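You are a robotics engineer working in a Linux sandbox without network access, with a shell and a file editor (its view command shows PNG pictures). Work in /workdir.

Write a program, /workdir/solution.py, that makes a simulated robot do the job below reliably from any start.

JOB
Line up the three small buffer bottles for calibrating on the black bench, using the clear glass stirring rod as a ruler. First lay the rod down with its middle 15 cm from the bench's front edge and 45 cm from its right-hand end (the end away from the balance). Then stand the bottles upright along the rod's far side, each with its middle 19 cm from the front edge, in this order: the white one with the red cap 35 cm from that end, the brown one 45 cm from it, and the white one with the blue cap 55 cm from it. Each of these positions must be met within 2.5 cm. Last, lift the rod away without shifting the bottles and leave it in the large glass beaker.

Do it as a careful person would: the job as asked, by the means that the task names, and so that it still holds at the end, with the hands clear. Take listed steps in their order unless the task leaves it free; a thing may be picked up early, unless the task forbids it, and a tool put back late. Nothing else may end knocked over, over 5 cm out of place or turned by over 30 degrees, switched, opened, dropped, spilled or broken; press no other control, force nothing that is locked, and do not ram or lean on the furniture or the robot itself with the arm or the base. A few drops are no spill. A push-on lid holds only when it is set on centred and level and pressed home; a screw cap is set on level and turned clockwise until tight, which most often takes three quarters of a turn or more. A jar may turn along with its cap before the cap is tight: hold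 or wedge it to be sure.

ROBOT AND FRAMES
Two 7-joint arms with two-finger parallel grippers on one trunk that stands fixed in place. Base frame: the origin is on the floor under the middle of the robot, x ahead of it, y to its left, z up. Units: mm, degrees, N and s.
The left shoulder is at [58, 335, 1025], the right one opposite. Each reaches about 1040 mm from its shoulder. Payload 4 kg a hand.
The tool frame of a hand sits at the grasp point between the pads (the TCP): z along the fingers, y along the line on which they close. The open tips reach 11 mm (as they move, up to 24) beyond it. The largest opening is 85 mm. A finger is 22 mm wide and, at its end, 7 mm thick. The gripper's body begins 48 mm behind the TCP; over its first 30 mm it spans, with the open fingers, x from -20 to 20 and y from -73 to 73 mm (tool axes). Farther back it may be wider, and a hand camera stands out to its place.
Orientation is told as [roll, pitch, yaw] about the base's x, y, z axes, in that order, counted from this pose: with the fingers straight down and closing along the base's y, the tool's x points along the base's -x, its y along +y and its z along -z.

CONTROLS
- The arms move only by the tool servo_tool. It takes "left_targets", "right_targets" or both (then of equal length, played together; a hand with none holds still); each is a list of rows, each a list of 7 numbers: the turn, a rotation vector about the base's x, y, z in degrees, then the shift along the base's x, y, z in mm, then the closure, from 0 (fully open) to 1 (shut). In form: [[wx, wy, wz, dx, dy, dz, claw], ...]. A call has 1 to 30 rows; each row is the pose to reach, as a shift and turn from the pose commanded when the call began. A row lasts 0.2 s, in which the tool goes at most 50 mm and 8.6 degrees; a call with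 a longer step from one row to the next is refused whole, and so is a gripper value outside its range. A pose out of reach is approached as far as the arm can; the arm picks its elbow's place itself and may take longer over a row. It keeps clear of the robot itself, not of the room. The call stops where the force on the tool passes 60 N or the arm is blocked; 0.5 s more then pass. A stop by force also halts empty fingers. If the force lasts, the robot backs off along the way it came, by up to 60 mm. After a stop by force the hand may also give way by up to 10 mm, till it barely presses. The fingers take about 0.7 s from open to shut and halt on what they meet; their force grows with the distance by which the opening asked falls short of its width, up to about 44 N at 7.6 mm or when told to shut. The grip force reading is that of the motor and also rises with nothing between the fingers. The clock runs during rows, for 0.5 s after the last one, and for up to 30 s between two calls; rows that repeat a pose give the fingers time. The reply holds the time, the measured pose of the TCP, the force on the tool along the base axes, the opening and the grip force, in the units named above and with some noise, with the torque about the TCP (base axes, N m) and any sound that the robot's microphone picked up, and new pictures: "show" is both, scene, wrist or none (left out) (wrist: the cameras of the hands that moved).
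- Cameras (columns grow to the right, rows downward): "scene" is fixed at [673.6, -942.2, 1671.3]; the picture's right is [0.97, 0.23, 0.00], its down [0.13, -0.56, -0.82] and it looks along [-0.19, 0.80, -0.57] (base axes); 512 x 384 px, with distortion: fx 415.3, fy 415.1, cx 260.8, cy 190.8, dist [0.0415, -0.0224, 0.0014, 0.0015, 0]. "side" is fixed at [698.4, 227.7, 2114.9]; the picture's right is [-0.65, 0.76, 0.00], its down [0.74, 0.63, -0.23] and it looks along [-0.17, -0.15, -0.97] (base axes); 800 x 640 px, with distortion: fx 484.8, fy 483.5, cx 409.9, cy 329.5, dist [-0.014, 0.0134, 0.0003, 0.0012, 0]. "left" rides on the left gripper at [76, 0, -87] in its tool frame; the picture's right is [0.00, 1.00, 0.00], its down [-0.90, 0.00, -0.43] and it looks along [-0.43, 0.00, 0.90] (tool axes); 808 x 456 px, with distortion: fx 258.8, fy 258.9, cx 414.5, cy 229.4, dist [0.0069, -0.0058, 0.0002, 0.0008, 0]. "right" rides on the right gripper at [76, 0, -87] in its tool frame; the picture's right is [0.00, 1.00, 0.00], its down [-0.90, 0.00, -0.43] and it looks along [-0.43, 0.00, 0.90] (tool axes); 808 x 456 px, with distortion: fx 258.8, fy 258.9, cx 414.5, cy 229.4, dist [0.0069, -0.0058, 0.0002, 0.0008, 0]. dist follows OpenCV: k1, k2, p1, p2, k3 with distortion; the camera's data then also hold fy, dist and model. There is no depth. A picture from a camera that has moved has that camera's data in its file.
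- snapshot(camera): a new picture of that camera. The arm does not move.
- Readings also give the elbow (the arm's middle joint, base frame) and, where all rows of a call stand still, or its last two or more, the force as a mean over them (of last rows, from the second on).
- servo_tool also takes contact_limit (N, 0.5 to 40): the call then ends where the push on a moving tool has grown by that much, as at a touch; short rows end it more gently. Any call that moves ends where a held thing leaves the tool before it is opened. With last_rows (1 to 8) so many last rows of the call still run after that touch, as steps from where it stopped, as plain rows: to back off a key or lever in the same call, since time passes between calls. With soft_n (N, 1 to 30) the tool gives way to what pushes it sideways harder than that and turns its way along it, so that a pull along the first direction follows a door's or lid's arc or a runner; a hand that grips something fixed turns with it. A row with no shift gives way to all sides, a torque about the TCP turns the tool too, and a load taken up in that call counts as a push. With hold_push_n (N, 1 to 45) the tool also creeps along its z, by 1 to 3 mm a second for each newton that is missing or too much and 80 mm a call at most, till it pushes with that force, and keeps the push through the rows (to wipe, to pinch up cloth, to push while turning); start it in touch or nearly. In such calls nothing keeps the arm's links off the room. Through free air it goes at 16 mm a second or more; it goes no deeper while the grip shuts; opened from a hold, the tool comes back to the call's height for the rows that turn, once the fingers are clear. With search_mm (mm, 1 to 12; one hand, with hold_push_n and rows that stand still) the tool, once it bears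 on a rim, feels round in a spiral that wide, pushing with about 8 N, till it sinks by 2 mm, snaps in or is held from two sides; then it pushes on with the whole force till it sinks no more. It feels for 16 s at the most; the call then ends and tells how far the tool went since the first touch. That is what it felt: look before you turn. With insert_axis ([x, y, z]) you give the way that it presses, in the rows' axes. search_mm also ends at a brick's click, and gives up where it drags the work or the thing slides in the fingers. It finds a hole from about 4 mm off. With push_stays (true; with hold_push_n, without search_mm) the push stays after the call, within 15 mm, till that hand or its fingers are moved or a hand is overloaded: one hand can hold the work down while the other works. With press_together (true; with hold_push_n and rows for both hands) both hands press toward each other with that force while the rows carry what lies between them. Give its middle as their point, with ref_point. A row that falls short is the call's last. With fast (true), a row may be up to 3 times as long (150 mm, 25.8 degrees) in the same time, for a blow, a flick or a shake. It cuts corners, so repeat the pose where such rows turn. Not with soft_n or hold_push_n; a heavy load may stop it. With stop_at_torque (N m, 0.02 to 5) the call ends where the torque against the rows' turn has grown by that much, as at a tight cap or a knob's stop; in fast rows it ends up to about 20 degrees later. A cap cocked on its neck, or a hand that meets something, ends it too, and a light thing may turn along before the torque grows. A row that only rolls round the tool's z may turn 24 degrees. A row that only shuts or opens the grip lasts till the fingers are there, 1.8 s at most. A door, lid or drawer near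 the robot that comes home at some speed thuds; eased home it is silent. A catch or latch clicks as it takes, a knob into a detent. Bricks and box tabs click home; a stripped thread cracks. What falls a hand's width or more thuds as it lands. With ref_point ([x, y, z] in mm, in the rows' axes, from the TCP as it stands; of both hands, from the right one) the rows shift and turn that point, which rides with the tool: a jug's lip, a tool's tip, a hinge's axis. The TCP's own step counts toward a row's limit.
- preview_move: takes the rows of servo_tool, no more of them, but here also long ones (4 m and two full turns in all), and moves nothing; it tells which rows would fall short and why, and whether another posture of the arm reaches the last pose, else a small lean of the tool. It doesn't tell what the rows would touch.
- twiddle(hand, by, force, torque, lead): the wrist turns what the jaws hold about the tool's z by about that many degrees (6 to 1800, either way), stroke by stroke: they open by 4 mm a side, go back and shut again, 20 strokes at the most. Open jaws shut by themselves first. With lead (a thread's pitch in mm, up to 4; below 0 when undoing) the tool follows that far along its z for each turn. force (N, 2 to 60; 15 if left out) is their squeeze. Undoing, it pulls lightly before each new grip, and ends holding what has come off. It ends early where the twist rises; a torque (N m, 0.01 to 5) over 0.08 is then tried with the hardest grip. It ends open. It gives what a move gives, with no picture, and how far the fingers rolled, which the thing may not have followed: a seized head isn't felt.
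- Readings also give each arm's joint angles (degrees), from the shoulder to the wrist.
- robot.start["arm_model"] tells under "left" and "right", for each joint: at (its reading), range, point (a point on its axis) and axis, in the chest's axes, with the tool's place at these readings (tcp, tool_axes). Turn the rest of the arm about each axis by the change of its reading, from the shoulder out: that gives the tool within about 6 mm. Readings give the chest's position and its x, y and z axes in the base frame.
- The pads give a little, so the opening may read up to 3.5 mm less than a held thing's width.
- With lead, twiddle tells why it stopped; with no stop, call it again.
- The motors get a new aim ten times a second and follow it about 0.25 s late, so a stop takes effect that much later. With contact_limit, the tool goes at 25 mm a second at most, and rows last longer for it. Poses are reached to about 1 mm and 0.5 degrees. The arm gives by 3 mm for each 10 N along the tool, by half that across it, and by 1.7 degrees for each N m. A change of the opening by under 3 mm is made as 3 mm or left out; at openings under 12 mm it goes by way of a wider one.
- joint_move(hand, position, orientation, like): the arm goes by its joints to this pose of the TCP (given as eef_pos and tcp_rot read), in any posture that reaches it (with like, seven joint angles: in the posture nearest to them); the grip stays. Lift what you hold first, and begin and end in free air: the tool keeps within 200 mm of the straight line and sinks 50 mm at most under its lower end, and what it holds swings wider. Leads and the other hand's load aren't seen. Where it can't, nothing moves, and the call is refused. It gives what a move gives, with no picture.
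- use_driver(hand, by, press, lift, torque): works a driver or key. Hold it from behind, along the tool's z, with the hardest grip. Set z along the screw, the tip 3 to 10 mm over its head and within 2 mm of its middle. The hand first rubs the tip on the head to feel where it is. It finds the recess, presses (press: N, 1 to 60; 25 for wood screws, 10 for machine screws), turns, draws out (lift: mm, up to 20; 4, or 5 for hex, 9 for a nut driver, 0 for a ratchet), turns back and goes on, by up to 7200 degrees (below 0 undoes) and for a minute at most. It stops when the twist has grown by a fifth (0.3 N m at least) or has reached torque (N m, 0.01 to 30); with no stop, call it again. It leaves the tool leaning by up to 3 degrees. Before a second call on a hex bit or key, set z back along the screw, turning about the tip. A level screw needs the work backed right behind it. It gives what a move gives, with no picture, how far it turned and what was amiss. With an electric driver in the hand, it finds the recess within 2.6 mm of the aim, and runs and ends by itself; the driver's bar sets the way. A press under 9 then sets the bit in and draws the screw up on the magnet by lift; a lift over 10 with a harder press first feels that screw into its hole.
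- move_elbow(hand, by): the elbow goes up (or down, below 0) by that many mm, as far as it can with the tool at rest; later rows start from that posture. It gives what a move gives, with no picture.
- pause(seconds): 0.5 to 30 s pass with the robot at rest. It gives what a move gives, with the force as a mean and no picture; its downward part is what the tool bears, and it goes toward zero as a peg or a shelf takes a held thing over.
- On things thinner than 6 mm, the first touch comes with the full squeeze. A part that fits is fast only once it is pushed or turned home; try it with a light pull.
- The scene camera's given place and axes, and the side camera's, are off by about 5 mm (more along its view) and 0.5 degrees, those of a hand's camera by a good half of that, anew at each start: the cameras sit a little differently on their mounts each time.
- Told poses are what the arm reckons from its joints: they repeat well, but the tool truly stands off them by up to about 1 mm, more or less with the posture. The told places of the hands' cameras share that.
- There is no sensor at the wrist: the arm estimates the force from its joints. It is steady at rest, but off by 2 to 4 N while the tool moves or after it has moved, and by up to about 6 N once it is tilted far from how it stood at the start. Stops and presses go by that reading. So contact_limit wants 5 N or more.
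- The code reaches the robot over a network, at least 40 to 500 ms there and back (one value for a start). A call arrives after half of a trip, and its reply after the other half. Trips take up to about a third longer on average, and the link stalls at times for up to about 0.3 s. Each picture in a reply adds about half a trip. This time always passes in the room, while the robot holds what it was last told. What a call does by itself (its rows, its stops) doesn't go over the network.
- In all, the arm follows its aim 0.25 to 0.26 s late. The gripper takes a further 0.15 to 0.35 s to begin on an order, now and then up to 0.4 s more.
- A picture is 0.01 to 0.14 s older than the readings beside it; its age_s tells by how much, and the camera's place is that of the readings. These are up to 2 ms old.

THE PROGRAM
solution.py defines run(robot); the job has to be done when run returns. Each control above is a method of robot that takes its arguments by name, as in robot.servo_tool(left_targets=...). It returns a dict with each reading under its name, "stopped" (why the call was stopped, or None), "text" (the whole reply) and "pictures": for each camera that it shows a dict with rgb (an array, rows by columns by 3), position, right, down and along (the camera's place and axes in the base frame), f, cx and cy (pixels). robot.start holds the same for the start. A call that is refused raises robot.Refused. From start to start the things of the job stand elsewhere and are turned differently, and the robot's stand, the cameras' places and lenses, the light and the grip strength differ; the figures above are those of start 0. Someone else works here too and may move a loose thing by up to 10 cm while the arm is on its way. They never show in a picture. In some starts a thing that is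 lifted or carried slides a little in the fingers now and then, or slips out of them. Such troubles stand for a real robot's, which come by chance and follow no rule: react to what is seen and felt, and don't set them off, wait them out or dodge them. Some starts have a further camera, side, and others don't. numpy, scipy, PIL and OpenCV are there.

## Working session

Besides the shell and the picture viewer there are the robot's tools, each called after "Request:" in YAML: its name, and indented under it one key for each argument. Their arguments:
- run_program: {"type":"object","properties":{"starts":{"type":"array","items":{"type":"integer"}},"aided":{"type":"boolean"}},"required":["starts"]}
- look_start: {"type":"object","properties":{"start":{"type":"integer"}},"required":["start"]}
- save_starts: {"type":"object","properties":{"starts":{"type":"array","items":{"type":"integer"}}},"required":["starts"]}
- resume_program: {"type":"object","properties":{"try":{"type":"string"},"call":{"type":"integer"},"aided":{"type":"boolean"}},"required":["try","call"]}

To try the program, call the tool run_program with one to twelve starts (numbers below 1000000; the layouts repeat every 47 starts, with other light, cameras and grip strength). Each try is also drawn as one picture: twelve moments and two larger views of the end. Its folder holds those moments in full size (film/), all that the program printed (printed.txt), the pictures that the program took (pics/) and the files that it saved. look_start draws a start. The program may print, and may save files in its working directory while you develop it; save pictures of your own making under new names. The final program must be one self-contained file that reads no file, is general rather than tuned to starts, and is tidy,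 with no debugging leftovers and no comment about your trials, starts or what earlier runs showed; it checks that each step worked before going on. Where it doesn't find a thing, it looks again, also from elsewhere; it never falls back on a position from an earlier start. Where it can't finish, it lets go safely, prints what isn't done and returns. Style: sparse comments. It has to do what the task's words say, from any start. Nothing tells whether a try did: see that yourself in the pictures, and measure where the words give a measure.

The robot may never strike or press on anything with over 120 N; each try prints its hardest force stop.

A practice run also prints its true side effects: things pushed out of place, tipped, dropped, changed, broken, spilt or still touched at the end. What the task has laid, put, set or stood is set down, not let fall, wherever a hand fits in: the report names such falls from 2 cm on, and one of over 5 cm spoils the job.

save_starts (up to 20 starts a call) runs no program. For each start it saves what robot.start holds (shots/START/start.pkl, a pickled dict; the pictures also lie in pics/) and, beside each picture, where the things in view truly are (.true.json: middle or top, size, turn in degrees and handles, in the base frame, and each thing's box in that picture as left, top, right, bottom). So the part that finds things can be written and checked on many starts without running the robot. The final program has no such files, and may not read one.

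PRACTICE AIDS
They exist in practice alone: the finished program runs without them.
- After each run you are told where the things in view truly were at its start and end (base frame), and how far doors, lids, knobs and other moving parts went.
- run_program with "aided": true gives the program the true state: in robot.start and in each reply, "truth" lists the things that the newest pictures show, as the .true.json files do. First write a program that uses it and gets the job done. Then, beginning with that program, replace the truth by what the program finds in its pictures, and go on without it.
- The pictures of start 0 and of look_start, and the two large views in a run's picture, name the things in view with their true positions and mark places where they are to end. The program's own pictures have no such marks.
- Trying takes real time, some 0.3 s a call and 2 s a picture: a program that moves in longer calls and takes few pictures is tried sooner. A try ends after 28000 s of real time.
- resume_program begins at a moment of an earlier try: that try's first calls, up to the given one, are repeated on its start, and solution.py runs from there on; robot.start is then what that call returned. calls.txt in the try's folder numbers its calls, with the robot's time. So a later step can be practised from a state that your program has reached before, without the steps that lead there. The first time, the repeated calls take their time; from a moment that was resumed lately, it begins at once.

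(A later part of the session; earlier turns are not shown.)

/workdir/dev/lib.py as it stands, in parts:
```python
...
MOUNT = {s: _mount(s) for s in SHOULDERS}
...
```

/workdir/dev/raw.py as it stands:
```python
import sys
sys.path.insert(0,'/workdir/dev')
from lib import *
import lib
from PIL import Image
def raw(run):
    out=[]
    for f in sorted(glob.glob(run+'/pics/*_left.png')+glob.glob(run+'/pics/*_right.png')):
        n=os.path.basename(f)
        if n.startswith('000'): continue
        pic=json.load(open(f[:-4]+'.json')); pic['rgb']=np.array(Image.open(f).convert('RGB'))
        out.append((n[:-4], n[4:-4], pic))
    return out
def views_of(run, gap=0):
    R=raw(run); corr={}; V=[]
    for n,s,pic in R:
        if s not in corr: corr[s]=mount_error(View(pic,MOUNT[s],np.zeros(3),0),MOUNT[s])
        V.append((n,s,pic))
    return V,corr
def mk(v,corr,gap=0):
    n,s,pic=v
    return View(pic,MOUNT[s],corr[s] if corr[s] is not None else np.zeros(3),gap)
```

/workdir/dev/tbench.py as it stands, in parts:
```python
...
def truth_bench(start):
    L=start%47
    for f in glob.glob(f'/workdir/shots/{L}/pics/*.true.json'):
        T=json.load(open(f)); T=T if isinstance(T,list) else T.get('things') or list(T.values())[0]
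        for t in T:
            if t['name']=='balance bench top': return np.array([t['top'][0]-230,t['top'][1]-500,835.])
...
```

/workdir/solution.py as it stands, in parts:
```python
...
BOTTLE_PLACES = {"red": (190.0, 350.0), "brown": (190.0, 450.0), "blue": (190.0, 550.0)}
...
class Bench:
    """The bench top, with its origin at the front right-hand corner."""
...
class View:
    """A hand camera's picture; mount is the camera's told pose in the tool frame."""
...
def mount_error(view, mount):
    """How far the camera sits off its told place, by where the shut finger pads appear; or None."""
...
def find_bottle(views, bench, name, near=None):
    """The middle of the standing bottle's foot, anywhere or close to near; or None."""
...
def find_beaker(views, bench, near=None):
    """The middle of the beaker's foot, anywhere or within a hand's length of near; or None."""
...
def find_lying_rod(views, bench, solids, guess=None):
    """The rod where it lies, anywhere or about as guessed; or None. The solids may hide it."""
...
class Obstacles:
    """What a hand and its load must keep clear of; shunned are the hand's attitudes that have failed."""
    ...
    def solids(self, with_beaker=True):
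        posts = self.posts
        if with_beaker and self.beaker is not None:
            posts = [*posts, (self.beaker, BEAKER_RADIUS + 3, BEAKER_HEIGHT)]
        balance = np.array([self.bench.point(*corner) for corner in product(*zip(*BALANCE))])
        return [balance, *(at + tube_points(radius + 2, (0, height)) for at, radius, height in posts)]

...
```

```bash
cd /workdir && python dev/trod.py '029*' && cat > /tmp/t209.py <<'EOF'
import sys; sys.path.insert(0,'/workdir/dev')
from raw import *
from tbench import truth_bench
for run in ('runs/029_start209','runs/029_start215','runs/029_start211','runs/029_start212'):
    R=raw(run); bench=Bench(truth_bench(int(run.split('start')[-1])),X); print(run)
    corr={s:mount_error(View(p,MOUNT[s],np.zeros(3),0),MOUNT[s]) for n,s,p in R[:2]}
    at=lambda p:abs(p['position'][0]-590)<8 and abs(abs(p['position'][1])-230)<8 and abs(p['position'][2]-1305)<8
    for a,b in list(zip(R,R[1:]))[2:]:
        if a[1]=='left' and b[1]=='right' and at(a[2]) and at(b[2]):
            vs=[mk(v,corr) for v in (a,b)]; bs={n:find_bottle(vs,bench,n) for n in BOTTLE_PLACES}
            rod=find_lying_rod(vs,bench,Obstacles(bench,bs,find_beaker(vs,bench)).solids())
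            print(' ',a[0][:3],'rod',rod and rod.middle[:2].round().astype(int),*[f[:2].round().astype(int) for f in bs.values()])
EOF
python /tmp/t209.py; md5sum solution.py runs/029_start218/solution.py; grep -nE "LOG|DEV|truth|open\(|pickle" solution.py
```

```text
029_start207 [('red', [2, 0]), (2, [2, 0]), (3, [1, 0])]
029_start208 [('red', [-2, 0]), (2, [-3, 0]), (3, [-3, 1])]
029_start209 [('red', [-2, 0]), (2, [-2, 1]), (3, [-2, 1])]
029_start210 [('red', [-7, 1]), (2, [-7, 1]), (3, [-7, 0])]
029_start211 [('red', [-4, 0]), (2, [-4, 0]), (3, [-4, 0])]
029_start212 [('red', [-2, 2]), (2, [-3, 1]), (3, [-3, 1])]
029_start213 [('red', [-3, 1]), (2, [-3, 1]), (3, [-3, 0])]
029_start214 [('red', [2, 3]), (2, [2, 3]), (3, [2, 3])]
029_start215 [('red', [0, -4]), (2, [-1, -4]), (3, [0, -4])]
029_start216 [('red', [-4, 2]), (2, [-4, 2]), (3, [-4, 2])]
029_start217 [('red', [-3, 3]), (2, [-2, 3]), (3, [-3, 3])]
029_start218 [('red', [-3, 4]), (2, [-4, 4]), (3, [-4, 4])]
runs/029_start209
  020 rod [ 826 -223] [ 885 -221] [ 906 -135] [884 167]
  046 rod [ 757 -226] [ 885 -221] [ 905 -135] [884 167]
  077 rod [728   2] [ 885 -221] [ 905 -135] [884 167]
  097 rod [728   2] [ 852 -179] [ 906 -135] [884 167]
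  120 rod [728   0] [777 -96] [ 905 -134] [884 166]
  143 rod [728   1] [777 -96] [779   2] [884 167]
  165 rod [728   1] [777 -96] [779   2] [775 100]
  179 rod [644  21] [777 -96] [779   2] [775 100]
  198 rod [644  20] [777 -96] [779   2] [776 101]
  231 rod None [778 -96] [779   2] [775 100]
runs/029_start215
  020 rod [ 701 -217] [ 854 -228] [884 -80] [852 119]
  052 rod [679  -4] [ 854 -227] [883 -80] [852 119]
  077 rod [680  -4] [ 729 -105] [882 -80] [852 119]
  101 rod [680  -4] [ 729 -105] [884 -80] [852 119]
  125 rod [679  -4] [ 729 -105] [730  -4] [852 119]
  148 rod [680  -4] [ 729 -105] [730  -4] [729  95]
  178 rod None [ 729 -105] [730  -4] [728  95]
runs/029_start211
  020 rod [ 672 -240] [ 843 -270] [ 854 -104] [824  74]
  051 rod [676   0] [ 843 -270] [ 855 -104] [824  74]
  076 rod [676   0] [ 727 -101] [ 854 -105] [825  74]
  100 rod [676   0] [ 727 -101] [729   1] [825  74]
  122 rod [676   0] [ 727 -101] [730   2] [730 101]
  138 rod [648  49] [ 727 -101] [729   2] [730 101]
  169 rod None [ 727 -101] [729   2] [730 101]
runs/029_start212
  020 rod [ 758 -212] [ 849 -200] [ 857 -114] [855 190]
  037 rod [ 742 -148] [ 849 -201] [ 856 -115] [855 190]
  067 rod [676  51] [ 849 -200] [ 857 -114] [855 190]
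  093 rod [678  52] [728 -48] [ 857 -114] [855 190]
  118 rod [677  51] [728 -49] [728  53] [855 190]
  141 rod [677  51] [728 -49] [728  52] [726 150]
  171 rod None [728 -49] [728  52] [725 149]
a56b982dc08dcaf7888d64893c4d3f54  solution.py
a56b982dc08dcaf7888d64893c4d3f54  runs/029_start218/solution.py
```

View /workdir/runs/029_start209/film.png

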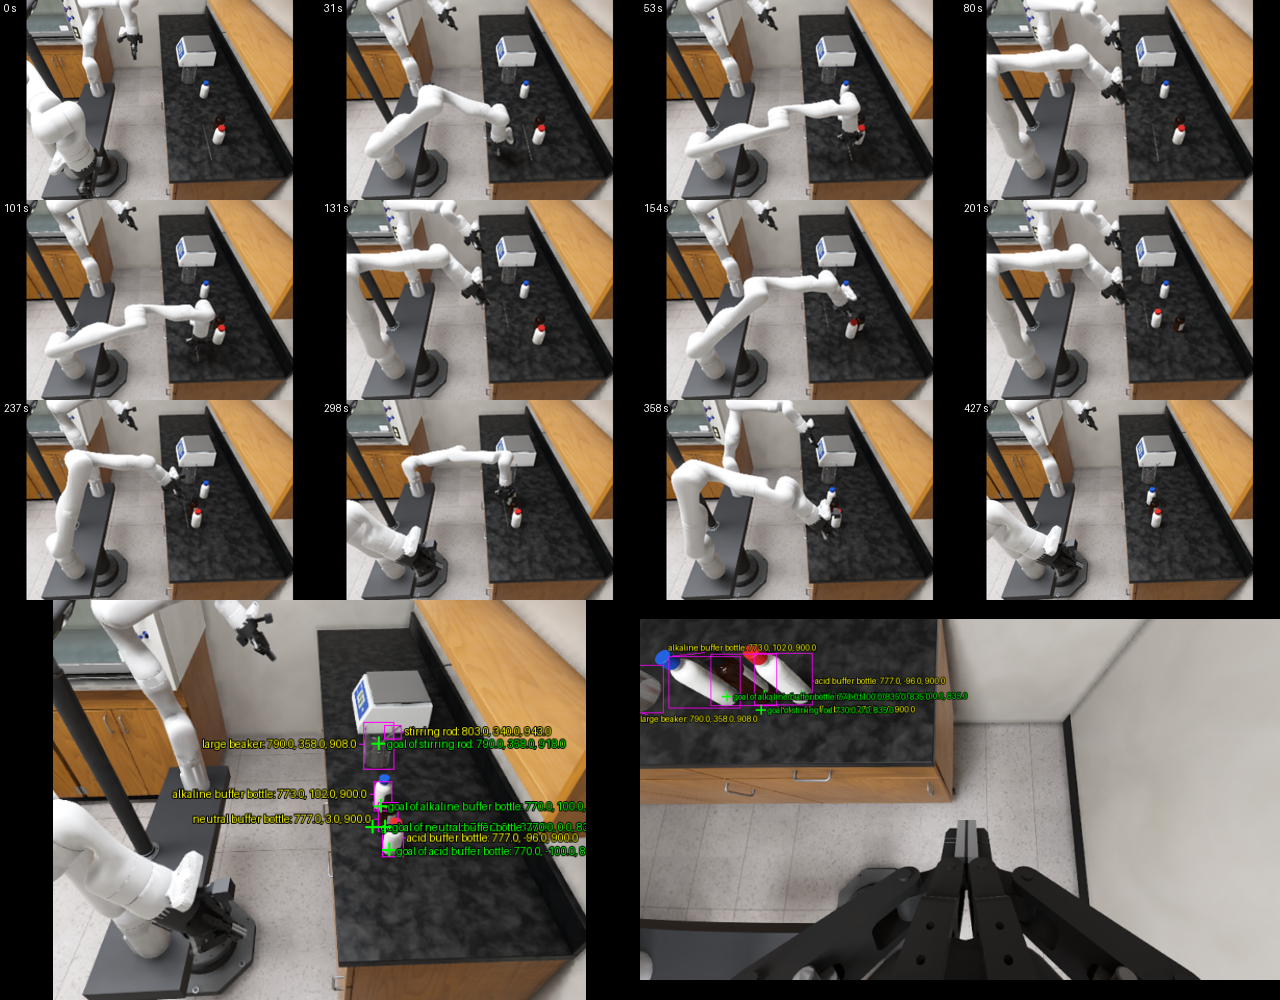

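```bash
cd /workdir && md5sum solution.py && find runs -path '*029*' -name 'solution.py' -exec md5sum {} + | head -3; python3 -m py_compile solution.py && echo compiles; wc -l solution.py; grep -nE "truth|open\(|pickle|imwrite|imread|\.save\(" solution.py | head; for d in runs/029_*; do echo "== $d"; tail -n 6 $d/printed.txt; done
```

```text
a56b982dc08dcaf7888d64893c4d3f54  solution.py
a56b982dc08dcaf7888d64893c4d3f54  runs/029_start218/solution.py
a56b982dc08dcaf7888d64893c4d3f54  runs/029_start211/solution.py
a56b982dc08dcaf7888d64893c4d3f54  runs/029_start214/solution.py
compiles
1157 solution.py
== runs/029_start207
== runs/029_start208
== runs/029_start209
Trying again: stopped in row 9 (right hand): the held thing left the tool; the commanded pose is now the measured one
Trying again: stopped in row 8 (right hand): the held thing left the tool; the commanded pose is now the measured one
Trying again: the rod is not where it was
Trying again: the rod is not where it was
== runs/029_start210
== runs/029_start211
Trying again: the rod is not where it was
== runs/029_start212
Trying again: the rod is not where it was
== runs/029_start213
== runs/029_start214
== runs/029_start215
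Trying again: stopped in row 5 (right hand): the held thing left the tool; the commanded pose is now the measured one
== runs/029_start216
== runs/029_start217
== runs/029_start218find: ‘md5sum’ terminated by signal 13
```

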